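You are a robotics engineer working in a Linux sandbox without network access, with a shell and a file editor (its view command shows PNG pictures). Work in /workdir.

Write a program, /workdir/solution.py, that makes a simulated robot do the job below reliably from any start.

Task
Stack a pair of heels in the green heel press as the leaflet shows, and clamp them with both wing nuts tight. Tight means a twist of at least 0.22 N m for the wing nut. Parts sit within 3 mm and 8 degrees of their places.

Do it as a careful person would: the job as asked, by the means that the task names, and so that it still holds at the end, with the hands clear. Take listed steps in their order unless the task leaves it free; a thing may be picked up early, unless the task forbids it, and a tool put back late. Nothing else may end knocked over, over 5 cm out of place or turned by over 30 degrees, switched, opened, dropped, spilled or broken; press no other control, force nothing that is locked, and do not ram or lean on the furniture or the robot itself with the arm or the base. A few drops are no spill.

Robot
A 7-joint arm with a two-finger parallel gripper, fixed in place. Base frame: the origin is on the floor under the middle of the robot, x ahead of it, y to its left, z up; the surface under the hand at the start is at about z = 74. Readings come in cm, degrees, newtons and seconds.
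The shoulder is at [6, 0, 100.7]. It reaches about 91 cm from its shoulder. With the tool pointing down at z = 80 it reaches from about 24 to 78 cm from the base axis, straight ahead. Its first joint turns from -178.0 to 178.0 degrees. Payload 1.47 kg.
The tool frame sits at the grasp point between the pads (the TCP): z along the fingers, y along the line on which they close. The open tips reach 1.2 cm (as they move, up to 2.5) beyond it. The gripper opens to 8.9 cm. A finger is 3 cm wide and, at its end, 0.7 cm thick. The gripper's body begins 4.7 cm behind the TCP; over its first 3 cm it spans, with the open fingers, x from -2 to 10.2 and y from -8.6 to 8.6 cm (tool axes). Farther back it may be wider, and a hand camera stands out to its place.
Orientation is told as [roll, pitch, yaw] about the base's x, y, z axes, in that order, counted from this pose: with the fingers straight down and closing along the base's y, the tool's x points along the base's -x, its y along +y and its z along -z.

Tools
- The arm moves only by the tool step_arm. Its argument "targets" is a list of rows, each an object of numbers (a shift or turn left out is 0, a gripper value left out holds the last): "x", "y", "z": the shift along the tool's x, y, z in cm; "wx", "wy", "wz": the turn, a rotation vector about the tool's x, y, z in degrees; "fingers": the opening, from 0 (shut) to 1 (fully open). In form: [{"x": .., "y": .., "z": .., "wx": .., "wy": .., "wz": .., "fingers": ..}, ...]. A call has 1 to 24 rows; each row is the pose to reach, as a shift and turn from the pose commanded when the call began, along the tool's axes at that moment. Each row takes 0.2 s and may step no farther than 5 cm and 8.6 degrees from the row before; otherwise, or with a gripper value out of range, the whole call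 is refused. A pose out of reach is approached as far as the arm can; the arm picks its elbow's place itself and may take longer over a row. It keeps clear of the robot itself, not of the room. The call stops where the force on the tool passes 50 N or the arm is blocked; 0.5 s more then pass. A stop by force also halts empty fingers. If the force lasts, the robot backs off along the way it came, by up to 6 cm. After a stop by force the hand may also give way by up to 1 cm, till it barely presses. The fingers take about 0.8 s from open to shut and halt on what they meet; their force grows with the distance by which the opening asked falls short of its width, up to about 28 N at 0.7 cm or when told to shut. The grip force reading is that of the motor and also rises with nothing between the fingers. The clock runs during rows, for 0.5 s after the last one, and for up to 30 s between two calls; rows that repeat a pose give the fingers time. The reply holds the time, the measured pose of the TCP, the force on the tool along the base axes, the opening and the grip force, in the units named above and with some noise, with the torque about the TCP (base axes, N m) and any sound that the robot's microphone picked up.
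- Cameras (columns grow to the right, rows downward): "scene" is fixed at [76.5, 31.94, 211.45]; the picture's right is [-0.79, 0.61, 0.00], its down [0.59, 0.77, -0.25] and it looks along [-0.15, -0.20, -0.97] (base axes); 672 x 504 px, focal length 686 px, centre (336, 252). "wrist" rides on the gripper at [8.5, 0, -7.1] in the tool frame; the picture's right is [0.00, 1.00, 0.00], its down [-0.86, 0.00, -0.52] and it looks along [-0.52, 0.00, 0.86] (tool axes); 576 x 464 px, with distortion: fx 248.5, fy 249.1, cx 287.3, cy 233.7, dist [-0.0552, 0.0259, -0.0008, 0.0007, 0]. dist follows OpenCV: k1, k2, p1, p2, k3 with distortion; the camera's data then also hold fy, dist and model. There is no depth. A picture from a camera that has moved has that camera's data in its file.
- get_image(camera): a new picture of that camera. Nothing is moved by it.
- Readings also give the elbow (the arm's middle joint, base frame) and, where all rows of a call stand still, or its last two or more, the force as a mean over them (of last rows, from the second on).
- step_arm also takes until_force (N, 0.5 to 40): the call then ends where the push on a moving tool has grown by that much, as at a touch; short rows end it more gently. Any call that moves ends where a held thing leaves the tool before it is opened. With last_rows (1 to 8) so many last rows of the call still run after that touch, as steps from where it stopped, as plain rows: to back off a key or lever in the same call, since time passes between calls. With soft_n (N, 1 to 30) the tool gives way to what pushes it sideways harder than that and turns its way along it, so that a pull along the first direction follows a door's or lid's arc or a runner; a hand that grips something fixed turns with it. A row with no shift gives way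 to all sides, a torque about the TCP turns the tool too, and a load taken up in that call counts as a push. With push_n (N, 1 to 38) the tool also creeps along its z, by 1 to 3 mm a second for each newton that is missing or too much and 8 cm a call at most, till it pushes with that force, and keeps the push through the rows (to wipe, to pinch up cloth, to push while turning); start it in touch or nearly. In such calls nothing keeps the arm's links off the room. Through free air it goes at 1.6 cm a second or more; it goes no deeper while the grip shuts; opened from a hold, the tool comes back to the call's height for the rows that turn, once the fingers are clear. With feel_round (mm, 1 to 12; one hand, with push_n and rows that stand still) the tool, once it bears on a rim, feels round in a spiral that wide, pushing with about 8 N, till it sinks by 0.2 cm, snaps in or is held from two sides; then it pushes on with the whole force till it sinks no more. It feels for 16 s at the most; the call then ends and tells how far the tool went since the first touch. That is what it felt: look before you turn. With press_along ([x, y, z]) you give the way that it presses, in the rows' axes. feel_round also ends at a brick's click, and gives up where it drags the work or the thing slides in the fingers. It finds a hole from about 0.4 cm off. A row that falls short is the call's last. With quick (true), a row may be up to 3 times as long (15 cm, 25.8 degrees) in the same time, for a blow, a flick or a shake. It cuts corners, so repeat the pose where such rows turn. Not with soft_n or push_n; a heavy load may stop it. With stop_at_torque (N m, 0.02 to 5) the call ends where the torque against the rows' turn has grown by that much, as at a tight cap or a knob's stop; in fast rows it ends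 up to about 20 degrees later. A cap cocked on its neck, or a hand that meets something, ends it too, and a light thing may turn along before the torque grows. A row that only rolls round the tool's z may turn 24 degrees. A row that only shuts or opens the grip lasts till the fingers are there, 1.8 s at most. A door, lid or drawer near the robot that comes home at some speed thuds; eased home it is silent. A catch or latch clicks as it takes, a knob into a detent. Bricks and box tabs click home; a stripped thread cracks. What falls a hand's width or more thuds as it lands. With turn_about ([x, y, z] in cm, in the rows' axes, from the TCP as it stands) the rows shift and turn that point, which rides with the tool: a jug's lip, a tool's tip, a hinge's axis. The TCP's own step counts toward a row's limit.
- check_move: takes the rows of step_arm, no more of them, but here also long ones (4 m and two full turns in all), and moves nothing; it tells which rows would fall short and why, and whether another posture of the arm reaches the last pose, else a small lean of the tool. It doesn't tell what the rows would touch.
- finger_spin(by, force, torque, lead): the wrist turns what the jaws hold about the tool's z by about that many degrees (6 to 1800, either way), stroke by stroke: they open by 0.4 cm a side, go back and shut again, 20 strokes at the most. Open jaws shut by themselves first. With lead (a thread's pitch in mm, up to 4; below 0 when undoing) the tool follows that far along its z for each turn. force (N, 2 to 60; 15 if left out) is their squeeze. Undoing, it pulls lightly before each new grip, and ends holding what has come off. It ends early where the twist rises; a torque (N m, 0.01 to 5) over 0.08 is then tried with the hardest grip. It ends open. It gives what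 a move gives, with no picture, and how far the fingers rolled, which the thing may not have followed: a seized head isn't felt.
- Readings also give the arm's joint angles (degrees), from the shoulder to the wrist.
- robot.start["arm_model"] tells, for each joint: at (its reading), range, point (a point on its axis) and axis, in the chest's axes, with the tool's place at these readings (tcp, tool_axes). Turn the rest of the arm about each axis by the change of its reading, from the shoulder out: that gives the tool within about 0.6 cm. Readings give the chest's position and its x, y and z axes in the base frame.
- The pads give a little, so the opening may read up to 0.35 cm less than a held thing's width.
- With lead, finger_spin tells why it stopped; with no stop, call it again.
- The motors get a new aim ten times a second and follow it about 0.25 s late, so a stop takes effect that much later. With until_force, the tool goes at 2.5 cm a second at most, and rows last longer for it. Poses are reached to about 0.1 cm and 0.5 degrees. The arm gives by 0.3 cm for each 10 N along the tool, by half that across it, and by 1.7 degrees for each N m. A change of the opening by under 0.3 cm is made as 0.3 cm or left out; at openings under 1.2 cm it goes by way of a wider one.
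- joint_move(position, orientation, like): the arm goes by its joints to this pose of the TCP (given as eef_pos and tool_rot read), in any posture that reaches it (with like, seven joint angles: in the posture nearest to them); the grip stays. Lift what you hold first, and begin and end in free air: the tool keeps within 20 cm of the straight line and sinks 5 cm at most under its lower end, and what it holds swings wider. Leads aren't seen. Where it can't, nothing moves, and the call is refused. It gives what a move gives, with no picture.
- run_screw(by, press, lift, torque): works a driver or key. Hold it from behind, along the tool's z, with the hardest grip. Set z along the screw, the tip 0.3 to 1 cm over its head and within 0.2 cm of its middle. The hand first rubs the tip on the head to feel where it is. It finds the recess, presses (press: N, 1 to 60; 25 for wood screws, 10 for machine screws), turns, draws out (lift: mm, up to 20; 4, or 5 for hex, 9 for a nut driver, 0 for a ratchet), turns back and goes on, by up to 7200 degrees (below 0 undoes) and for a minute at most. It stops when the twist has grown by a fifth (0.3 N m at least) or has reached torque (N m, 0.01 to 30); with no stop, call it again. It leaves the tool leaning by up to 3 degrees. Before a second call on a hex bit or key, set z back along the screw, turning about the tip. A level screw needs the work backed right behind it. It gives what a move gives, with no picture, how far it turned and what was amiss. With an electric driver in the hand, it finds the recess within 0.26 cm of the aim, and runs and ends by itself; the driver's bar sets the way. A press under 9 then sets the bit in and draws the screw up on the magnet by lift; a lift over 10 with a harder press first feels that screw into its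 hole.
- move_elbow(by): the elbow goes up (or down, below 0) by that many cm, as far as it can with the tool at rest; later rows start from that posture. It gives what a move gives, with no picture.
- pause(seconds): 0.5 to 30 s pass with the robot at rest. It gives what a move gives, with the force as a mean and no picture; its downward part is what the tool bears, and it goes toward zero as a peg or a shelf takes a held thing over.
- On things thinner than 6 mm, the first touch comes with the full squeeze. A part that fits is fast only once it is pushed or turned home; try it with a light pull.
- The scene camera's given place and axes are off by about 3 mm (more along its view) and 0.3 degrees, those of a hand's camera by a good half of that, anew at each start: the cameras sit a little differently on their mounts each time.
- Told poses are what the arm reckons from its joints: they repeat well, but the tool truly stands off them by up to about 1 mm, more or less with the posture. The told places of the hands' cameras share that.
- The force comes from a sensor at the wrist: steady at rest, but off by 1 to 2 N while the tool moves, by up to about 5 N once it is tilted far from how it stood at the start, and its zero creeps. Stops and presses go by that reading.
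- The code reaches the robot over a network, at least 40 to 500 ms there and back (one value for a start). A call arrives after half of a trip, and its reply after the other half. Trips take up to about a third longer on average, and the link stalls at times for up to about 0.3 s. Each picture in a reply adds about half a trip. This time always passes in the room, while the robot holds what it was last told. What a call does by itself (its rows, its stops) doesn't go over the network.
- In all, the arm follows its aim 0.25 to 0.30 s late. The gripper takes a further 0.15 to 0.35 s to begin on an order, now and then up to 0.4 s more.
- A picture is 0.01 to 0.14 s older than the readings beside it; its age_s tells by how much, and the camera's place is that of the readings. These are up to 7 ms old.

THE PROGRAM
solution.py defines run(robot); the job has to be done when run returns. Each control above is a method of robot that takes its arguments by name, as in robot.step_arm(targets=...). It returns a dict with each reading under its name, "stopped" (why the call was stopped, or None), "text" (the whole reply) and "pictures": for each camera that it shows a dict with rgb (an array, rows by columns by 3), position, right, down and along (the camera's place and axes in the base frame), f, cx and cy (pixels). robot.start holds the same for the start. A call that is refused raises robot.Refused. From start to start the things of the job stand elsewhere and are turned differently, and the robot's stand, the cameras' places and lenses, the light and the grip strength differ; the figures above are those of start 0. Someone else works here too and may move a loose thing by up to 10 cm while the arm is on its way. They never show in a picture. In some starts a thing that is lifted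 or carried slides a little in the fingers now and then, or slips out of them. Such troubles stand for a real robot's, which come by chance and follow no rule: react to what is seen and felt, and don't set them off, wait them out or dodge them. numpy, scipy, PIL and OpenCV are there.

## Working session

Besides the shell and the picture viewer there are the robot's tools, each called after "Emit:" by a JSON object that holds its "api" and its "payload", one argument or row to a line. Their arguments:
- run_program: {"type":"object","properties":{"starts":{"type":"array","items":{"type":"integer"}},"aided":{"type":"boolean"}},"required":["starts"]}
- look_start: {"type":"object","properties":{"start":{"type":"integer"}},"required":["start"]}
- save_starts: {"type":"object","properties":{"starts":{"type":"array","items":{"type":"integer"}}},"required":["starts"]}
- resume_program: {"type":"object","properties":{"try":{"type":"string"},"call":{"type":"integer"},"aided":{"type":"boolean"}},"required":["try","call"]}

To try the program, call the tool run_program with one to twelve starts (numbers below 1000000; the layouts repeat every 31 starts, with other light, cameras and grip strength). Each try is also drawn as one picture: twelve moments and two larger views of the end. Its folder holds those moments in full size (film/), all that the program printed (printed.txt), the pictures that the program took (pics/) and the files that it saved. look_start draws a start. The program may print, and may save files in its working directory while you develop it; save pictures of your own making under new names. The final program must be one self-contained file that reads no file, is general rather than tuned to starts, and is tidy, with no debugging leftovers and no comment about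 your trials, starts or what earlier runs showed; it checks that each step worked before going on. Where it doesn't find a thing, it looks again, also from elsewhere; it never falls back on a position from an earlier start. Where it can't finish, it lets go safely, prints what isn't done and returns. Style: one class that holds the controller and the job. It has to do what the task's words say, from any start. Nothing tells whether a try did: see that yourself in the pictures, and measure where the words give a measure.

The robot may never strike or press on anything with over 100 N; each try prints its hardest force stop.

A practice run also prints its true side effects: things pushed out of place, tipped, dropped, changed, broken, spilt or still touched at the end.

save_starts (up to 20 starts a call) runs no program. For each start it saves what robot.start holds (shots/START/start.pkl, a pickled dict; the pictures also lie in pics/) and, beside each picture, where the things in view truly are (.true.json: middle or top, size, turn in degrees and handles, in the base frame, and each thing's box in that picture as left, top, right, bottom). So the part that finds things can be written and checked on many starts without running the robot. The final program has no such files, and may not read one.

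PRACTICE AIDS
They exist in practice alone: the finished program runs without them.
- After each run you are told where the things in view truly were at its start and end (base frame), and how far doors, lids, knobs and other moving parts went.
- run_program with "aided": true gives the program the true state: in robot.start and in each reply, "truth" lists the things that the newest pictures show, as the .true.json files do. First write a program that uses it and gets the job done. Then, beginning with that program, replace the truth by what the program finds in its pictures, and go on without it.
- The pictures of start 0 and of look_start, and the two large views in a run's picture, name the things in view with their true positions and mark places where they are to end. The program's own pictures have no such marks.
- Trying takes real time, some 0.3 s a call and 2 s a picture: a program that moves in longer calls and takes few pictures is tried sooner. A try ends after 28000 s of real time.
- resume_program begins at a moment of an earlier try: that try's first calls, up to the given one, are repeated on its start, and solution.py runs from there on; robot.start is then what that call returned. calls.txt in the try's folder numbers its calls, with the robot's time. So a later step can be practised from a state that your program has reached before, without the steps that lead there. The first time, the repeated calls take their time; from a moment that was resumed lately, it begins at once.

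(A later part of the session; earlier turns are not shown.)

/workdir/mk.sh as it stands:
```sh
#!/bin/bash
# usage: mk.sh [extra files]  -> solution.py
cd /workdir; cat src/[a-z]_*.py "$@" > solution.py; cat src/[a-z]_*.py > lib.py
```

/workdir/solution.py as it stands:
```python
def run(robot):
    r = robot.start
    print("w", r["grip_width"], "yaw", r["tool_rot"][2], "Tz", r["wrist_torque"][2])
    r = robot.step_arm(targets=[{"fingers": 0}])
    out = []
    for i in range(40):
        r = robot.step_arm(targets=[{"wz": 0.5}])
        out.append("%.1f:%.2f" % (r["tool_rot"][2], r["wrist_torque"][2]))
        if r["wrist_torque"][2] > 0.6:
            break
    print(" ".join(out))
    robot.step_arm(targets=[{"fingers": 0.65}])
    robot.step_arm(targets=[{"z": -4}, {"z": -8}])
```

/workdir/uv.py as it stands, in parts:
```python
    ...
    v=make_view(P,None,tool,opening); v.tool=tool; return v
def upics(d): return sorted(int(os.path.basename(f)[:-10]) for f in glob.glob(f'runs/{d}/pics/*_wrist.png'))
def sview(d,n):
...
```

Emit:
{"api": "resume_program", "payload": {
  "try": "061_start265",
  "call": 669
}}

```text
start 265: the program ran to its end; ended at 1450 s after 9 calls; force stops 0; side effects: none; picture: runs/062_start265/film.png
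truly, at the start (base frame, cm): dark lift middle [42.5, -9.6, 74.4], turned -122.0 degrees; dark lift middle [74.5, -32.7, 74.4], turned 42.0 degrees; pale lift middle [48.6, -30.7, 74.4], turned -109.0 degrees; pale lift middle [53.3, -20.7, 74.4], turned -174.0 degrees; oxblood lift middle [38.1, -31.6, 74.4], turned 113.0 degrees; oxblood lift middle [54.2, -3.9, 74.4], turned 159.0 degrees; tan lift middle [49.0, -41.9, 74.4], turned -61.0 degrees; tan lift middle [62.4, -40.4, 74.4], turned -53.0 degrees; rubber top piece middle [68.9, 10.6, 74.4], turned 121.0 degrees; rubber top piece middle [43.2, 5.7, 74.4], turned 138.0 degrees; wooden caul middle [50.0, -31.7, 75.4], turned -60.0 degrees; pressure bar middle [75.1, -14.4, 75.6], turned -88.0 degrees; wing nut middle [87.6, 6.0, 74.8], turned 137.0 degrees; wing nut middle [72.1, -44.4, 74.8], turned -27.0 degrees; right toe half middle [49.2, 20.9, 76.2], turned -90.0 degrees; bar rest middle [71.8, -14.5, 74.6], turned -88.0 degrees
truly, at the end (base frame, cm): dark lift middle [62.0, -22.0, 76.0], turned -90.0 degrees; dark lift middle [62.0, -14.0, 76.0], turned -91.0 degrees; pale lift middle [61.9, -14.0, 76.8], turned -91.0 degrees; pale lift middle [61.9, -22.0, 76.8], turned -90.0 degrees; oxblood lift middle [61.7, -21.9, 77.6], turned -90.0 degrees; oxblood lift middle [61.7, -14.0, 77.6], turned -90.0 degrees; tan lift middle [61.6, -22.0, 78.4], turned -90.0 degrees; tan lift middle [61.6, -14.0, 78.4], turned -90.0 degrees; rubber top piece middle [61.5, -22.0, 79.2], turned -90.0 degrees; rubber top piece middle [61.5, -14.0, 79.2], turned -91.0 degrees; wooden caul middle [61.5, -18.0, 80.2], turned 90.0 degrees; pressure bar middle [61.5, -18.0, 81.2], turned -90.0 degrees; wing nut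 middle [61.5, -7.5, 82.7], turned -66.0 degrees; wing nut middle [61.5, -28.5, 82.7], turned 102.0 degrees; bar rest middle [71.8, -14.5, 74.6], turned -88.0 degrees; leaflet middle [89.9, -19.7, 87.3], turned -90.0 degrees
w 5.75 yaw -86.2 Tz 0.01
-85.9:0.25 -86.3:0.41 -86.8:0.42 -87.2:0.55 -87.6:0.48 -88.3:0.64
```

```bash
cd /workdir && ./mk.sh && cmp solution.py final_058.py && python3 t31.py; awk 'length>100' solution.py; wc -l solution.py; grep -n "truth\|open(\|pickle\|imwrite\|print(\|^class\|^import\|^from" solution.py; echo ---; grep -n "#" solution.py | cut -c1-130; echo ---; grep -n -i "trial\|start [0-9]\|run [0-9]\|earlier\|debug\|todo" solution.py; python3 -c "print([(n,n%31) for n in range(255,272) if n not in (265,268)])"
```

```text
unused fn __init__
2308 solution.py
7:from contextlib import suppress
8:from itertools import islice, product
9:from types import SimpleNamespace
11:import cv2
12:import numpy as np
13:from scipy.spatial import ConvexHull
14:from scipy.spatial.transform import Rotation
1321:class HeelPressJob:
2270:                print(f"Trying again: {mishap}.")
2300:            print(f"Stopped: {mishap}. Not in place: {', '.join(left) or 'nothing'}. "
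---
16:# ------------------------------------------------------------------------------ poses
116:# -------------------------------------------------------------------------------- arm
284:# ------------------------------------------------------------------------------ parts
406:# ----------------------------------------------------------------------------- vision
676:# ---------------------------------------------------------------------------- finding
1106:# ----------------------------------------------------------------------------- grasps
1311:# -------------------------------------------------------------------------------- job
1314:WORK_RADIUS = 50  # what lies farther from the press belongs to other work
1318:Mishap = RuntimeError  # raised by a step that did not work
1334:    # ---- controller
1487:    # ---- looking
1695:    # ---- picking up and setting down
1983:    # ---- mounting
2244:    # ---- the whole job
---
[(255, 7), (256, 8), (257, 9), (258, 10), (259, 11), (260, 12), (261, 13), (262, 14), (263, 15), (264, 16), (266, 18), (267, 19), (269, 21), (270, 22), (271, 23)]
```

Emit:
{"api": "run_program", "payload": {
  "starts": [255,256,257,258,259,260,261,262,263,264,266,267]
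}}

```text
start 255: the program ran to its end; ended at 1350 s after 702 calls; force stops 0; side effects: none; picture: runs/063_start255/film.png
truly, at the start (base frame, cm): dark lift middle [67.5, 35.8, 74.4], turned -44.0 degrees; dark lift middle [31.5, 23.6, 74.4], turned 162.0 degrees; pale lift middle [41.3, 25.4, 74.4], turned 118.0 degrees; pale lift middle [82.4, 6.7, 74.4], turned 169.0 degrees; oxblood lift middle [52.4, 24.0, 74.4], turned -105.0 degrees; oxblood lift middle [73.6, 1.7, 74.4], turned -69.0 degrees; tan lift middle [70.7, 23.8, 74.4], turned -146.0 degrees; tan lift middle [33.6, 8.5, 74.4], turned 85.0 degrees; rubber top piece middle [84.6, -5.8, 74.4], turned 97.0 degrees; rubber top piece middle [72.9, 10.1, 74.4], turned 12.0 degrees; wooden caul middle [43.3, -0.4, 75.4], turned -178.0 degrees; pressure bar middle [55.7, -5.6, 75.6], turned 178.0 degrees; wing nut middle [62.9, 14.6, 74.8], turned 172.0 degrees; wing nut middle [30.0, -8.7, 74.8], turned -118.0 degrees; leaflet middle [57.0, -19.6, 87.3], turned 180.0 degrees; bar rest middle [55.8, -2.3, 74.6], turned 178.0 degrees
truly, at the end (base frame, cm): dark lift middle [61.1, 8.0, 76.0], turned 180.0 degrees; dark lift middle [53.0, 8.1, 76.0], turned -180.0 degrees; pale lift middle [53.0, 8.2, 76.8], turned -180.0 degrees; pale lift middle [61.1, 8.2, 76.8], turned 180.0 degrees; oxblood lift middle [61.1, 8.3, 77.6], turned 180.0 degrees; oxblood lift middle [53.0, 8.3, 77.6], turned -180.0 degrees; tan lift middle [61.1, 8.5, 78.4], turned 180.0 degrees; tan lift middle [53.0, 8.5, 78.4], turned -180.0 degrees; rubber top piece middle [61.0, 8.5, 79.2], turned -180.0 degrees; rubber top piece middle [53.0, 8.5, 79.2], turned 180.0 degrees; wooden caul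 middle [57.1, 8.5, 80.2], turned 0.0 degrees; pressure bar middle [57.1, 8.6, 81.2], turned 180.0 degrees; wing nut middle [46.5, 8.5, 82.7], turned 136.0 degrees; wing nut middle [67.5, 8.5, 82.7], turned -49.0 degrees; bar rest middle [55.8, -2.3, 74.6], turned 178.0 degrees; leaflet middle [57.0, -19.6, 87.3], turned 180.0 degrees
Trying again: the fingers met something beside the wing nut.

start 256: the program ran to its end; ended at 1504 s after 673 calls; force stops 0; side effects: none; picture: runs/063_start256/film.png
truly, at the start (base frame, cm): dark lift middle [49.1, 0.5, 74.4], turned -102.0 degrees; dark lift middle [26.0, -18.4, 74.4], turned -58.0 degrees; pale lift middle [33.0, 14.4, 74.4], turned 146.0 degrees; pale lift middle [57.2, -2.1, 74.4], turned -172.0 degrees; oxblood lift middle [33.9, -7.2, 74.4], turned 91.0 degrees; oxblood lift middle [32.6, 4.7, 74.4], turned 172.0 degrees; tan lift middle [67.6, 8.0, 74.4], turned -56.0 degrees; tan lift middle [44.4, 14.2, 74.4], turned -77.0 degrees; rubber top piece middle [75.3, -11.5, 74.4], turned -98.0 degrees; rubber top piece middle [55.4, 9.3, 74.4], turned -117.0 degrees; wooden caul middle [36.4, 5.0, 75.3], turned 120.0 degrees; pressure bar middle [54.6, -25.6, 75.6], turned -179.0 degrees; wing nut middle [76.4, -2.2, 74.8], turned -20.0 degrees; wing nut middle [34.8, -15.8, 74.8], turned 42.0 degrees
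truly, at the end (base frame, cm): dark lift middle [48.1, -12.0, 76.0], turned -180.0 degrees; dark lift middle [56.0, -12.0, 76.0], turned -179.0 degrees; pale lift middle [56.0, -11.9, 76.8], turned -179.0 degrees; pale lift middle [48.1, -11.8, 76.8], turned -180.0 degrees; oxblood lift middle [56.0, -11.7, 77.6], turned -179.0 degrees; oxblood lift middle [48.0, -11.7, 77.6], turned -180.0 degrees; tan lift middle [56.0, -11.5, 78.4], turned -179.0 degrees; tan lift middle [48.0, -11.5, 78.4], turned -180.0 degrees; rubber top piece middle [48.0, -11.4, 79.2], turned -180.0 degrees; rubber top piece middle [56.0, -11.5, 79.2], turned -179.0 degrees; wooden caul middle [51.9, -11.5, 80.2], turned 0.0 degrees; pressure bar middle [51.9, -11.4, 81.2], turned 180.0 degrees; wing nut middle [62.5, -11.5, 82.7], turned 114.0 degrees; wing nut middle [41.5, -11.5, 82.7], turned 101.0 degrees; bar rest middle [54.5, -22.3, 74.6], turned -179.0 degrees; leaflet middle [52.3, -39.2, 87.3], turned -178.0 degrees

start 257: the program ran to its end; ended at 1607 s after 793 calls; force stops 0; side effects: none; picture: runs/063_start257/film.png
truly, at the start (base frame, cm): dark lift middle [69.3, 3.5, 74.4], turned -120.0 degrees; dark lift middle [29.3, -2.2, 74.4], turned 169.0 degrees; pale lift middle [37.3, 19.0, 74.4], turned 39.0 degrees; pale lift middle [67.9, 15.9, 74.4], turned -147.0 degrees; oxblood lift middle [33.8, -14.3, 74.4], turned -22.0 degrees; oxblood lift middle [84.6, -5.0, 74.4], turned -9.0 degrees; tan lift middle [41.4, 9.6, 74.4], turned -174.0 degrees; tan lift middle [31.6, 7.6, 74.4], turned -10.0 degrees; rubber top piece middle [72.7, -9.3, 74.4], turned 40.0 degrees; rubber top piece middle [53.9, 19.5, 74.4], turned -68.0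 degrees; wooden caul middle [52.0, -11.2, 75.8], turned 180.0 degrees; pressure bar middle [52.0, -17.3, 75.6], turned 180.0 degrees; wing nut middle [76.0, -15.1, 74.8], turned -1.0 degrees; wing nut middle [25.8, -21.8, 74.8], turned -80.0 degrees
truly, at the end (base frame, cm): dark lift middle [48.1, -2.0, 76.0], turned -180.0 degrees; dark lift middle [56.1, -2.0, 76.0], turned 180.0 degrees; pale lift middle [56.1, -1.8, 76.8], turned 180.0 degrees; pale lift middle [48.1, -1.8, 76.8], turned -180.0 degrees; oxblood lift middle [56.0, -1.7, 77.6], turned 180.0 degrees; oxblood lift middle [48.1, -1.7, 77.6], turned -180.0 degrees; tan lift middle [48.1, -1.5, 78.4], turned -180.0 degrees; tan lift middle [56.0, -1.5, 78.4], turned -179.0 degrees; rubber top piece middle [48.0, -1.4, 79.2], turned 180.0 degrees; rubber top piece middle [56.0, -1.4, 79.2], turned -179.0 degrees; wooden caul middle [52.1, -1.5, 80.2], turned 180.0 degrees; pressure bar middle [52.1, -1.5, 81.2], turned 0.0 degrees; wing nut middle [62.5, -1.5, 82.7], turned 121.0 degrees; wing nut middle [41.5, -1.5, 82.7], turned -60.0 degrees; bar rest middle [52.0, -14.0, 74.6], turned 180.0 degrees; leaflet middle [52.0, -29.6, 87.3], turned 180.0 degrees
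Trying again: the fingers missed the oxblood lift.
Trying again: the tan lift slipped out of the fingers.
Trying again: the wing nut slipped out of the fingers.

start 258: the program ran to its end; ended at 1498 s after 782 calls; force stops 0; side effects: none; picture: runs/063_start258/film.png
truly, at the start (base frame, cm): dark lift middle [76.3, 6.8, 74.4], turned 175.0 degrees; dark lift middle [25.3, -19.7, 74.4], turned 98.0 degrees; pale lift middle [34.2, -15.2, 74.4], turned 126.0 degrees; pale lift middle [68.7, -5.9, 74.4], turned -109.0 degrees; oxblood lift middle [57.1, 1.2, 74.4], turned 160.0 degrees; oxblood lift middle [44.8, 0.7, 74.4], turned -88.0 degrees; tan lift middle [78.8, -7.0, 74.4], turned 6.0 degrees; tan lift middle [33.0, 5.7, 74.4], turned -66.0 degrees; rubber top piece middle [66.7, -16.8, 74.4], turned 161.0 degrees; rubber top piece middle [60.5, 10.2, 74.4], turned -94.0 degrees; wooden caul middle [29.5, -11.6, 75.2], turned 69.0 degrees; pressure bar middle [52.0, -22.3, 75.6], turned 180.0 degrees; wing nut middle [79.8, -24.7, 74.8], turned 86.0 degrees; wing nut middle [36.7, 13.4, 74.8], turned -67.0 degrees; bar rest middle [52.0, -19.0, 74.6], turned 180.0 degrees
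truly, at the end (base frame, cm): dark lift middle [56.1, -7.0, 76.0], turned -180.0 degrees; dark lift middle [48.1, -7.0, 76.0], turned -180.0 degrees; pale lift middle [56.0, -6.8, 76.8], turned -180.0 degrees; pale lift middle [48.1, -6.8, 76.8], turned -180.0 degrees; oxblood lift middle [56.0, -6.7, 77.6], turned -179.0 degrees; oxblood lift middle [48.0, -6.6, 77.6], turned -180.0 degrees; tan lift middle [56.0, -6.6, 78.4], turned -179.0 degrees; tan lift middle [48.0, -6.6, 78.4], turned -180.0 degrees; rubber top piece middle [56.0, -6.4, 79.2], turned -179.0 degrees; rubber top piece middle [48.0, -6.4, 79.2], turned 180.0 degrees; wooden caul middle [52.1, -6.5, 80.2], turned 0.0 degrees; pressure bar middle [52.1, -6.5, 81.2], turned 180.0 degrees; wing nut middle [62.5, -6.5, 82.7], turned -64.0 degrees; wing nut middle [41.5, -6.5, 82.7], turned -67.0 degrees; bar rest middle [52.0, -19.0, 74.6], turned 180.0 degrees; leaflet middle [52.0, -34.6, 87.3], turned 180.0 degrees
Trying again: the tan lift slipped out of the fingers.

start 259: the program ran to its end; ended at 1652 s after 749 calls; force stops 1, the hardest at 50 N; side effects: none; picture: runs/063_start259/film.png
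truly, at the start (base frame, cm): dark lift middle [70.1, -2.2, 74.4], turned -172.0 degrees; dark lift middle [30.2, 4.9, 74.4], turned 60.0 degrees; pale lift middle [32.8, 25.1, 74.4], turned 173.0 degrees; pale lift middle [79.1, -1.1, 74.4], turned -53.0 degrees; oxblood lift middle [51.4, 27.0, 74.4], turned -150.0 degrees; oxblood lift middle [77.7, 18.7, 74.4], turned 32.0 degrees; tan lift middle [49.7, 12.7, 74.4], turned -152.0 degrees; tan lift middle [38.1, 14.0, 74.4], turned -107.0 degrees; rubber top piece middle [70.4, 7.0, 74.4], turned -96.0 degrees; rubber top piece middle [69.3, 18.5, 74.4], turned -18.0 degrees; wooden caul middle [51.3, 25.8, 75.4], turned -168.0 degrees; pressure bar middle [52.4, -11.9, 75.6], turned 180.0 degrees; wing nut middle [63.7, 11.2, 74.8], turned 34.0 degrees; wing nut middle [32.6, -3.7, 74.8], turned -80.0 degrees
truly, at the end (base frame, cm): dark lift middle [56.1, 3.0, 76.0], turned 180.0 degrees; dark lift middle [48.1, 3.0, 76.0], turned -180.0 degrees; pale lift middle [56.1, 3.2, 76.8], turned 180.0 degrees; pale lift middle [48.1, 3.2, 76.8], turned -180.0 degrees; oxblood lift middle [56.0, 3.4, 77.6], turned 180.0 degrees; oxblood lift middle [48.0, 3.3, 77.6], turned -180.0 degrees; tan lift middle [48.0, 3.5, 78.4], turned -180.0 degrees; tan lift middle [56.1, 3.4, 78.4], turned -180.0 degrees; rubber top piece middle [56.0, 3.6, 79.2], turned 180.0 degrees; rubber top piece middle [48.0, 3.5, 79.2], turned 180.0 degrees; wooden caul middle [52.0, 3.5, 80.2], turned 0.0 degrees; pressure bar middle [52.0, 3.5, 81.2], turned -180.0 degrees; wing nut middle [62.5, 3.5, 82.7], turned 126.0 degrees; wing nut middle [41.5, 3.5, 82.7], turned -52.0 degrees; bar rest middle [52.4, -8.6, 74.6], turned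 180.0 degrees; leaflet middle [52.0, -24.6, 87.3], turned 180.0 degrees
Trying again: the fingers missed the dark lift.
Trying again: the wing nut slipped out of the fingers.

start 260: the program ran to its end; ended at 1590 s after 724 calls; force stops 0; side effects: none; picture: runs/063_start260/film.png
truly, at the start (base frame, cm): dark lift middle [47.1, -10.5, 74.4], turned 103.0 degrees; dark lift middle [74.1, -34.3, 74.4], turned -103.0 degrees; pale lift middle [52.3, -31.1, 74.4], turned 68.0 degrees; pale lift middle [44.0, 8.4, 74.4], turned -108.0 degrees; oxblood lift middle [60.6, -35.3, 74.4], turned -10.0 degrees; oxblood lift middle [37.5, -16.6, 74.4], turned -39.0 degrees; tan lift middle [63.0, 13.3, 74.4], turned -96.0 degrees; tan lift middle [43.6, -38.8, 74.4], turned 12.0 degrees; rubber top piece middle [70.0, -4.3, 74.4], turned -99.0 degrees; rubber top piece middle [46.1, -20.9, 74.4], turned -83.0 degrees; wooden caul middle [52.6, -0.4, 74.6], turned -6.0 degrees; pressure bar middle [76.6, -17.1, 75.6], turned -87.0 degrees; wing nut middle [77.4, 9.2, 74.8], turned -134.0 degrees; wing nut middle [71.4, -43.2, 74.8], turned 164.0 degrees
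truly, at the end (base frame, cm): dark lift middle [62.1, -22.0, 76.0], turned -90.0 degrees; dark lift middle [62.0, -14.0, 76.0], turned -90.0 degrees; pale lift middle [61.9, -22.0, 76.8], turned -90.0 degrees; pale lift middle [61.9, -14.0, 76.8], turned -90.0 degrees; oxblood lift middle [61.7, -22.0, 77.6], turned -90.0 degrees; oxblood lift middle [61.8, -14.0, 77.6], turned -90.0 degrees; tan lift middle [61.6, -22.0, 78.4], turned -90.0 degrees; tan lift middle [61.6, -14.0, 78.4], turned -90.0 degrees; rubber top piece middle [61.4, -21.9, 79.2], turned -90.0 degrees; rubber top piece middle [61.5, -13.9, 79.2], turned -90.0 degrees; wooden caul middle [61.5, -18.0, 80.2], turned -90.0 degrees; pressure bar middle [61.6, -18.0, 81.2], turned -90.0 degrees; wing nut middle [61.5, -7.5, 82.7], turned -64.0 degrees; wing nut middle [61.5, -28.5, 82.7], turned 85.0 degrees; bar rest middle [73.3, -17.2, 74.6], turned -87.0 degrees; leaflet middle [89.6, -18.0, 87.3], turned -90.0 degrees

start 261: the program ran to its end; ended at 1746 s after 785 calls; force stops 0; side effects: none; picture: runs/063_start261/film.png
truly, at the start (base frame, cm): dark lift middle [59.5, 26.2, 74.4], turned 7.0 degrees; dark lift middle [72.7, -19.5, 74.4], turned -99.0 degrees; pale lift middle [42.8, -7.4, 74.4], turned 99.0 degrees; pale lift middle [66.9, 18.4, 74.4], turned -93.0 degrees; oxblood lift middle [50.1, -20.3, 74.4], turned -126.0 degrees; oxblood lift middle [49.6, 19.1, 74.4], turned 20.0 degrees; tan lift middle [63.9, -22.1, 74.4], turned -66.0 degrees; tan lift middle [41.5, 13.2, 74.4], turned -28.0 degrees; rubber top piece middle [69.6, 33.4, 74.4], turned 70.0 degrees; rubber top piece middle [53.2, -11.0, 74.4], turned -114.0 degrees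; wooden caul middle [70.1, 2.1, 75.8], turned -91.0 degrees; pressure bar middle [76.2, 2.0, 75.6], turned -91.0 degrees; wing nut middle [49.2, 0.8, 74.8], turned -97.0 degrees; wing nut middle [54.5, -1.5, 74.8], turned 108.0 degrees; right toe half middle [49.2, 40.9, 76.2], turned -90.0 degrees
truly, at the end (base frame, cm): dark lift middle [62.0, -1.9, 76.0], turned -90.0 degrees; dark lift middle [62.0, 6.0, 76.0], turned -91.0 degrees; pale lift middle [61.9, -2.0, 76.8], turned -90.0 degrees; pale lift middle [61.9, 6.0, 76.8], turned -91.0 degrees; oxblood lift middle [61.8, -2.0, 77.6], turned -90.0 degrees; oxblood lift middle [61.7, 6.0, 77.6], turned -91.0 degrees; tan lift middle [61.5, -2.0, 78.4], turned -90.0 degrees; tan lift middle [61.6, 6.0, 78.4], turned -91.0 degrees; rubber top piece middle [61.4, -2.0, 79.2], turned -90.0 degrees; rubber top piece middle [61.5, 6.0, 79.2], turned -91.0 degrees; wooden caul middle [61.6, 2.0, 80.2], turned 90.0 degrees; pressure bar middle [61.5, 2.0, 81.2], turned 90.0 degrees; wing nut middle [61.5, 12.5, 82.7], turned -42.0 degrees; wing nut middle [61.5, -8.5, 82.7], turned -67.0 degrees; bar rest middle [72.9, 2.0, 74.6], turned -91.0 degrees; leaflet middle [89.6, 2.0, 87.3], turned -90.0 degrees
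Trying again: the fingers missed the wing nut.

start 262: the program ran to its end; ended at 1709 s after 748 calls; force stops 0; side effects: none; picture: runs/063_start262/film.png
truly, at the start (base frame, cm): dark lift middle [81.3, 0.8, 74.4], turned -10.0 degrees; dark lift middle [36.6, -10.0, 74.4], turned 87.0 degrees; pale lift middle [40.6, 14.4, 74.4], turned -150.0 degrees; pale lift middle [71.5, -1.7, 74.4], turned 28.0 degrees; oxblood lift middle [25.9, -18.1, 74.4], turned 20.0 degrees; oxblood lift middle [67.9, 15.8, 74.4], turned 115.0 degrees; tan lift middle [57.5, 19.1, 74.4], turned -99.0 degrees; tan lift middle [36.3, -2.2, 74.4], turned -108.0 degrees; rubber top piece middle [72.0, -10.0, 74.4], turned -170.0 degrees; rubber top piece middle [42.2, 23.9, 74.4], turned 24.0 degrees; wooden caul middle [63.4, -9.7, 75.7], turned -171.0 degrees; pressure bar middle [53.6, -16.5, 75.6], turned 178.0 degrees; wing nut middle [77.1, -19.6, 74.8], turned -117.0 degrees; wing nut middle [24.9, -11.8, 74.8], turned -8.0 degrees; leaflet middle [52.0, -29.6, 87.3], turned 180.0 degrees; bar rest middle [53.7, -13.2, 74.6], turned 178.0 degrees
truly, at the end (base frame, cm): dark lift middle [56.0, -2.0, 76.0], turned 180.0 degrees; dark lift middle [48.0, -2.0, 76.0], turned 180.0 degrees; pale lift middle [48.1, -1.9, 76.8], turned 180.0 degrees; pale lift middle [56.0, -1.8, 76.8], turned 180.0 degrees; oxblood lift middle [56.0, -1.7, 77.6], turned 180.0 degrees; oxblood lift middle [48.1, -1.7, 77.6], turned 180.0 degrees; tan lift middle [56.0, -1.6, 78.4], turned -180.0 degrees; tan lift middle [48.0, -1.5, 78.4], turned 180.0 degrees; rubber top piece middle [48.0, -1.4, 79.2], turned 180.0 degrees; rubber top piece middle [56.0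, -1.4, 79.2], turned -180.0 degrees; wooden caul middle [51.9, -1.5, 80.2], turned -180.0 degrees; pressure bar middle [52.1, -1.5, 81.2], turned -180.0 degrees; wing nut middle [41.5, -1.5, 82.7], turned 120.0 degrees; wing nut middle [62.5, -1.5, 82.7], turned 124.0 degrees; bar rest middle [53.7, -13.2, 74.6], turned 178.0 degrees; leaflet middle [52.0, -29.6, 87.3], turned 180.0 degrees
Trying again: the oxblood lift slipped out of the fingers.
Trying again: the fingers missed the wing nut.

start 263: the program ran to its end; ended at 1754 s after 806 calls; force stops 0; side effects: none; picture: runs/063_start263/film.png
truly, at the start (base frame, cm): dark lift middle [65.0, 7.9, 74.4], turned -15.0 degrees; dark lift middle [28.4, -12.4, 74.4], turned -166.0 degrees; pale lift middle [41.6, 6.1, 74.4], turned -80.0 degrees; pale lift middle [48.9, 25.5, 74.4], turned -97.0 degrees; oxblood lift middle [54.5, 14.5, 74.4], turned -25.0 degrees; oxblood lift middle [78.4, -17.4, 74.4], turned -152.0 degrees; tan lift middle [70.4, -13.1, 74.4], turned -177.0 degrees; tan lift middle [39.3, 20.2, 74.4], turned 50.0 degrees; rubber top piece middle [70.2, 26.1, 74.4], turned -146.0 degrees; rubber top piece middle [77.7, -0.6, 74.4], turned 21.0 degrees; wooden caul middle [60.9, 12.8, 75.2], turned -171.0 degrees; pressure bar middle [52.4, -16.9, 75.6], turned -179.0 degrees; wing nut middle [68.9, -3.7, 74.8], turned -105.0 degrees; wing nut middle [40.2, -8.7, 74.8], turned 76.0 degrees; leaflet middle [52.0, -29.6, 87.3], turned 180.0 degrees; bar rest middle [52.4, -13.6, 74.6], turned -179.0 degrees
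truly, at the end (base frame, cm): dark lift middle [56.0, -2.0, 76.0], turned 180.0 degrees; dark lift middle [48.1, -2.0, 76.0], turned -180.0 degrees; pale lift middle [56.0, -1.9, 76.8], turned -180.0 degrees; pale lift middle [48.1, -1.8, 76.8], turned -180.0 degrees; oxblood lift middle [48.0, -1.7, 77.6], turned -180.0 degrees; oxblood lift middle [56.1, -1.7, 77.6], turned -180.0 degrees; tan lift middle [56.0, -1.5, 78.4], turned -180.0 degrees; tan lift middle [48.0, -1.5, 78.4], turned -180.0 degrees; rubber top piece middle [48.0, -1.4, 79.2], turned -180.0 degrees; rubber top piece middle [56.0, -1.4, 79.2], turned -180.0 degrees; wooden caul middle [52.0, -1.6, 80.2], turned 0.0 degrees; pressure bar middle [52.0, -1.5, 81.2], turned 0.0 degrees; wing nut middle [62.5, -1.5, 82.7], turned -45.0 degrees; wing nut middle [41.5, -1.5, 82.7], turned -73.0 degrees; bar rest middle [52.4, -13.6, 74.6], turned -179.0 degrees; leaflet middle [52.0, -29.6, 87.3], turned 180.0 degrees
Trying again: the fingers met something beside the dark lift.

start 264: the program ran to its end; ended at 1325 s after 640 calls; force stops 0; side effects: none; picture: runs/063_start264/film.png
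truly, at the start (base frame, cm): dark lift middle [74.6, -8.7, 74.4], turned 135.0 degrees; dark lift middle [38.4, -4.7, 74.4], turned -84.0 degrees; pale lift middle [45.8, 23.4, 74.4], turned 93.0 degrees; pale lift middle [82.6, 23.5, 74.4], turned -139.0 degrees; oxblood lift middle [40.7, 3.2, 74.4], turned -15.0 degrees; oxblood lift middle [80.8, 11.2, 74.4], turned 16.0 degrees; tan lift middle [53.7, 10.5, 74.4], turned -141.0 degrees; tan lift middle [34.9, 17.3, 74.4], turned 107.0 degrees; rubber top piece middle [89.2, 0.4, 74.4], turned 24.0 degrees; rubber top piece middle [55.8, 21.8, 74.4], turned -27.0 degrees; wooden caul middle [62.3, 23.0, 75.2], turned 19.0 degrees; pressure bar middle [57.0, -12.3, 75.6], turned 180.0 degrees; wing nut middle [76.1, 0.0, 74.8], turned 144.0 degrees; wing nut middle [34.3, -12.1, 75.2], turned 175.0 degrees; bar rest middle [57.0, -9.0, 74.6], turned 180.0 degrees; leaflet middle [57.0, -24.6, 87.3], turned 180.0 degrees
truly, at the end (base frame, cm): dark lift middle [53.1, 3.0, 76.0], turned -180.0 degrees; dark lift middle [61.1, 3.0, 76.0], turned -180.0 degrees; pale lift middle [53.0, 3.2, 76.8], turned 178.0 degrees; pale lift middle [61.1, 3.2, 76.8], turned -180.0 degrees; oxblood lift middle [53.0, 3.3, 77.6], turned 180.0 degrees; oxblood lift middle [61.0, 3.3, 77.6], turned 180.0 degrees; tan lift middle [52.9, 3.4, 78.4], turned 180.0 degrees; tan lift middle [61.0, 3.5, 78.4], turned 180.0 degrees; rubber top piece middle [53.0, 3.6, 79.2], turned 180.0 degrees; rubber top piece middle [61.0, 3.6, 79.2], turned 180.0 degrees; wooden caul middle [57.0, 3.5, 80.2], turned 0.0 degrees; pressure bar middle [57.1, 3.5, 81.2], turned -180.0 degrees; wing nut middle [67.5, 3.5, 82.7], turned 124.0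 degrees; wing nut middle [46.5, 3.5, 82.7], turned -49.0 degrees; bar rest middle [57.0, -9.0, 74.6], turned -180.0 degrees; leaflet middle [57.0, -24.6, 87.3], turned 180.0 degrees
Trying again: the rubber top piece slipped out of the fingers.

start 266: the program ran to its end; ended at 1333 s after 697 calls; force stops 0; side effects: none; picture: runs/063_start266/film.png
truly, at the start (base frame, cm): dark lift middle [70.8, 19.8, 74.4], turned -9.0 degrees; dark lift middle [63.4, -21.2, 74.4], turned 129.0 degrees; pale lift middle [53.8, -12.5, 74.4], turned 100.0 degrees; pale lift middle [36.6, 10.0, 74.4], turned 124.0 degrees; oxblood lift middle [39.4, -23.7, 74.4], turned 104.0 degrees; oxblood lift middle [50.0, 27.2, 74.4], turned -7.0 degrees; tan lift middle [52.9, 9.3, 74.4], turned -109.0 degrees; tan lift middle [38.1, -13.2, 74.4], turned -60.0 degrees; rubber top piece middle [43.0, 19.1, 74.4], turned -157.0 degrees; rubber top piece middle [53.0, -2.4, 74.4], turned 58.0 degrees; wooden caul middle [53.3, 20.4, 75.1], turned 15.0 degrees; pressure bar middle [76.0, -2.7, 75.6], turned -96.0 degrees; wing nut middle [68.8, 34.4, 74.8], turned 135.0 degrees; wing nut middle [54.8, -26.1, 74.8], turned -161.0 degrees
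truly, at the end (base frame, cm): dark lift middle [62.0, -2.0, 76.0], turned -90.0 degrees; dark lift middle [62.0, 6.0, 76.0], turned -90.0 degrees; pale lift middle [61.9, -2.0, 76.8], turned -89.0 degrees; pale lift middle [61.9, 6.0, 76.8], turned -90.0 degrees; oxblood lift middle [61.7, 6.1, 77.6], turned -90.0 degrees; oxblood lift middle [61.7, -2.0, 77.6], turned -89.0 degrees; tan lift middle [61.6, 6.1, 78.4], turned -90.0 degrees; tan lift middle [61.6, -2.0, 78.4], turned -89.0 degrees; rubber top piece middle [61.5, -2.0, 79.2], turned -89.0 degrees; rubber top piece middle [61.5, 6.1, 79.2], turned -90.0 degrees; wooden caul middle [61.5, 2.0, 80.2], turned 90.0 degrees; pressure bar middle [61.6, 1.9, 81.2], turned 90.0 degrees; wing nut middle [61.5, 12.5, 82.7], turned 144.0 degrees; wing nut middle [61.5, -8.5, 82.7], turned -80.0 degrees; bar rest middle [72.7, -2.4, 74.6], turned -96.0 degrees; leaflet middle [89.6, 2.0, 87.3], turned -90.0 degrees
Trying again: the wing nut slipped out of the fingers.

start 267: the program ran to its end; ended at 1165 s after 625 calls; force stops 0; side effects: none; picture: runs/063_start267/film.png
truly, at the start (base frame, cm): dark lift middle [56.0, 34.9, 74.4], turned -95.0 degrees; dark lift middle [70.0, -14.9, 74.4], turned -178.0 degrees; pale lift middle [54.4, -13.0, 74.4], turned 105.0 degrees; pale lift middle [67.1, 30.1, 74.4], turned 23.0 degrees; oxblood lift middle [55.3, -21.5, 74.4], turned -90.0 degrees; oxblood lift middle [40.1, 11.8, 74.4], turned 97.0 degrees; tan lift middle [45.0, 19.3, 74.4], turned 175.0 degrees; tan lift middle [34.3, -16.0, 74.4], turned -160.0 degrees; rubber top piece middle [58.2, 21.8, 74.4], turned 69.0 degrees; rubber top piece middle [67.7, 21.9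, 74.4], turned -108.0 degrees; wooden caul middle [43.6, -1.9, 74.6], turned -12.0 degrees; pressure bar middle [75.9, 2.5, 75.6], turned -84.0 degrees; wing nut middle [54.6, 8.2, 74.8], turned 52.0 degrees; wing nut middle [73.0, -24.8, 74.8], turned 86.0 degrees; bar rest middle [72.7, 2.2, 74.6], turned -84.0 degrees; right toe half middle [49.2, 40.9, 76.2], turned -90.0 degrees
truly, at the end (base frame, cm): dark lift middle [62.0, 6.0, 76.0], turned -90.0 degrees; dark lift middle [62.0, -1.9, 76.0], turned -90.0 degrees; pale lift middle [61.9, -1.9, 76.8], turned -90.0 degrees; pale lift middle [61.9, 6.0, 76.8], turned -90.0 degrees; oxblood lift middle [61.7, 6.0, 77.6], turned -90.0 degrees; oxblood lift middle [61.7, -1.9, 77.6], turned -90.0 degrees; tan lift middle [61.6, 6.1, 78.4], turned -90.0 degrees; tan lift middle [61.6, -1.9, 78.4], turned -90.0 degrees; rubber top piece middle [61.5, -1.9, 79.2], turned -90.0 degrees; rubber top piece middle [61.5, 6.0, 79.2], turned -90.0 degrees; wooden caul middle [61.5, 2.1, 80.2], turned 90.0 degrees; pressure bar middle [61.5, 2.0, 81.2], turned 90.0 degrees; wing nut middle [61.5, 12.5, 82.7], turned 133.0 degrees; wing nut middle [61.5, -8.5, 82.7], turned -59.0 degrees; bar rest middle [72.7, 2.2, 74.6], turned -84.0 degrees; leaflet middle [89.6, 2.0, 87.3], turned -90.0 degrees
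```

```bash
cd /workdir && cat > t52.py <<'EOF'
import sys
L=[l.split() for l in open(f'/workdir/runs/{sys.argv[1]}/calls.txt')]
s='';prev=0
for i,l in enumerate(L):
    t=float(l[1]); k={'joint_move':'J','get_image':'P','step_arm':'s'}.get(l[3],l[3])
    if int(sys.argv[2])<=i<int(sys.argv[3]):
        if k=='P': s+=' [#%s] '%(l[0])
        else: s+='%s%.1f,'%(k,t-prev)
    prev=t
print(s)
EOF
python3 t52.py 063_start259 20 620; ls runs/063_start259/pics | grep wrist.png | tr '\n' ' ' | sed 's/_wrist.png//g'; cat runs/063_start259/printed.txt
```

```text
 [#21] J5.7, [#23] J7.5, [#25] J4.4, [#27] J4.2, [#29] J4.8, [#31] J4.8, [#33] J4.8, [#35] J4.3, [#37] J3.8, [#39] J4.1, [#41] J3.3, [#43] J3.5, [#45] J7.3,s1.0, [#48] J6.3,s1.1, [#51] J6.2,s1.0, [#54] J8.1,s1.0, [#57] J16.1,s1.0, [#60] J5.8,s1.1, [#63] J4.9,s1.0, [#66] J6.4,s1.1, [#69] J17.2, [#71] s4.1,s1.1,s2.8,s1.3,s2.2,s1.6, [#78] J2.0,s2.4,s2.5,s1.6,s2.1, [#84] J2.8, [#86] J5.2, [#88] s3.7,s1.0,s2.7,s3.0,s1.2,s2.2,s1.9, [#96] J1.6,J1.6,J1.5,s1.3, [#101] s1.4,s2.9,s20.3,s2.2,s1.4,s2.1, [#108] J4.1,J1.3, [#111] s4.0,s1.0,s2.8,s2.5,s1.3,s1.8,s2.3,s1.8, [#120] J3.4,s1.5, [#123] J4.7,s1.1, [#126] J4.7,s1.0, [#129] J4.9,s1.1, [#132] J8.7, [#134] s3.4,s1.1,s2.8,s2.6,s1.2,s2.3,s1.8, [#142] J1.7,J3.4,J1.2,s1.2, [#147] s1.4, [#149] s1.4,s3.9,s2.8,s2.9,s1.4,s2.1, [#156] J3.1, [#158] s3.2,s1.0,s2.7,s2.9,s1.2,s2.2,s1.9, [#166] J3.1,J2.0,s1.2, [#170] s1.4,s3.9,s2.4,s2.7,s1.5,s2.0, [#177] J3.1,J1.3, [#180] s2.3,s1.0,s2.9,s2.8,s1.3,s2.0,s1.8, [#188] J5.9,J1.4,s1.2, [#192] s1.4, [#194] s1.5,s3.6,s2.3,s2.8,s1.4,s2.1, [#201] J5.1, [#203] s3.4,s1.1,s2.8,s2.9,s1.2,s2.2,s1.8, [#211] J1.9,J1.2,s1.2, [#215] s1.4,s3.2,s13.9,s2.0,s1.7,s2.0, [#222] J3.0,J1.9, [#225] s5.0,s1.1,s2.6,s3.0,s1.3,s2.0,s1.8, [#233] J4.4,J1.4,s1.2, [#237] s1.5, [#239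] s1.5,s3.8,s1.9,s3.0,s1.4,s2.1, [#246] J4.1,J1.2, [#249] s3.0,s1.1,s2.8,s2.4,s1.3,s2.1,s1.7, [#257] J2.6,J1.1,s1.3, [#261] s1.4, [#263] s1.4,s3.6,s1.5,s2.7,s1.5,s2.0, [#270] J2.2, [#272] s3.5,s1.1,s2.8,s2.5,s1.2,s2.0,s1.9, [#280] J2.2,J1.8,s1.3, [#284] s1.5,s2.8,s18.8,s2.1,s1.5,s2.0, [#291] J3.0, [#293] s3.5,s1.0,s2.7,s2.8,s1.3,s2.1,s1.9, [#301] J1.7,J2.6,J1.2,s1.3, [#306] s1.4,s3.2,s3.7,s2.2,s1.4,s2.1, [#313] J3.6,s1.6, [#316] J2.4, [#318] s3.6,s1.1,s2.6,s2.9,s1.2,s2.4,s1.6, [#326] J4.3,s1.2, [#329] s1.5, [#331] s1.4,s2.8,s3.4,s2.0,s1.4,s2.1, [#338] J4.1, [#340] s2.4,s1.0,s2.9,s3.0,s1.2,s1.7,s1.8, [#348] J4.5,J1.1,s1.3, [#352] s1.4, [#354] s1.4,s3.7,s2.2,s2.7,s1.4,s2.1, [#361] J2.8, [#363] s3.0,s1.0,s2.9,s1.2,s1.7,s1.6, [#370] J1.9,J1.2,s1.3, [#374] s1.5,s3.8,s1.8,s3.0,s1.5,s2.0, [#381] J2.5, [#383] J5.9, [#385] s2.6,s1.1,s2.8,s2.6,s1.2,s2.2,s1.8, [#393] J2.5,J2.7,J2.1,J2.6,J3.4,J4.1,J1.2,s2.4,s2.8,s1.5,s2.0, [#405] J3.0,J1.2, [#408] J3.3, [#410] s2.5,s1.1,s2.6,s2.4,s1.3,s1.4,s1.7, [#418] J2.9,s1.5, [#421] s1.4, [#423] s1.5,s2.2,s6.6,s4.0,s4.1,s2.5,s1.7,s2.0,J2.1, [#433] J2.1, [#435] s2.8,s1.0,s2.9,s2.5,s1.2,s2.0,s1.8, [#443] s2.6,J2.1,s2.4,s2.3,s1.4,s2.1, [#450] J2.1, [#452] J2.3,s1.6,s4.7,s2.1,J1.2, [#458] s2.2,s1.1,s2.6,s2.6,s1.3,s2.2,s1.7,s1.6,s1.8, [#468] J2.5,s1.7, [#471] J3.5,s1.0, [#474] J4.1,s1.1, [#477] J3.8,s1.0, [#480] J2.7, [#482] J5.8,s2.2,s5.2,s2.0,J1.3, [#488] J3.8, [#490] s2.6,s1.0,s2.7,s2.3,s1.3,s1.6,s1.9, [#498] J2.4,s2.4,s1.9,s1.5,s2.0, [#504] J3.0, [#506] J3.3, [#508] s2.1,s1.1,s2.8,s2.4,s1.3,s2.2,s1.8, [#516] J2.2,J2.1,J1.9,J1.8,s2.4,s2.7,s1.6,s2.0, [#525] J3.2, [#527] J3.9, [#529] s2.5,s1.1,s2.8,s2.8,s1.3,s1.6,s1.6, [#537] J3.6,s1.4, [#540] s1.5, [#542] s1.5,s3.5,s6.2,s4.0,s4.1,s2.8,s2.2,s2.0,s1.2,s1.1,J4.6,s3.3,s1.2,s2.0,s6.3,s1.6,s2.7,s1.2,s1.9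,s4.0,s2.2,s2.6,s1.3,s2.0,s5.8,s1.9,s2.6,s1.3,s1.6,s6.1,s2.2,s2.6,s1.2,s1.9,s4.7,s2.8,s2.9,s1.2,s2.1,s6.8,s2.1,s2.6,s1.2,s1.9,s4.8,s2.3,s2.6,s1.3,s1.8,s5.6,s1.9,s2.6,s1.3,s1.8,s5.6,s2.1,s2.6,s1.3,s1.8,s6.1,s1.6,s1.4,s1.1,J1.6,J4.7,s3.3,s1.2,s2.0,s5.1,s1.6,s2.7,s1.2,s1.7,s4.0,s2.6,s2.6,s1.3,s2.0,
000 003 005 008 010 013 015 018 020 023 026 029 032 034 037 040 043 046 048 051 053 056 058 062 066 070 074 078 081 085 088 091 099 106 108 110 119 125 133 136 146 150 153 156 160 162 171 176 178 186 188 197 201 209 212 221 225 227 235 237 245 250 258 261 269 274 276 283 286 295 299 301 308 310 319 323 331 333 341 346 354 357 359 367 371 373 380 382 390 395 397 404 406 413 417 425 427 429 437 452 455 457 465 468 470 481 483 491 499 501 507 517 520 523 527 530 532 538 540 548 555 557 559 567 576 578 580 589 592 594 Trying again: the fingers missed the dark lift.
Trying again: the wing nut slipped out of the fingers.
```

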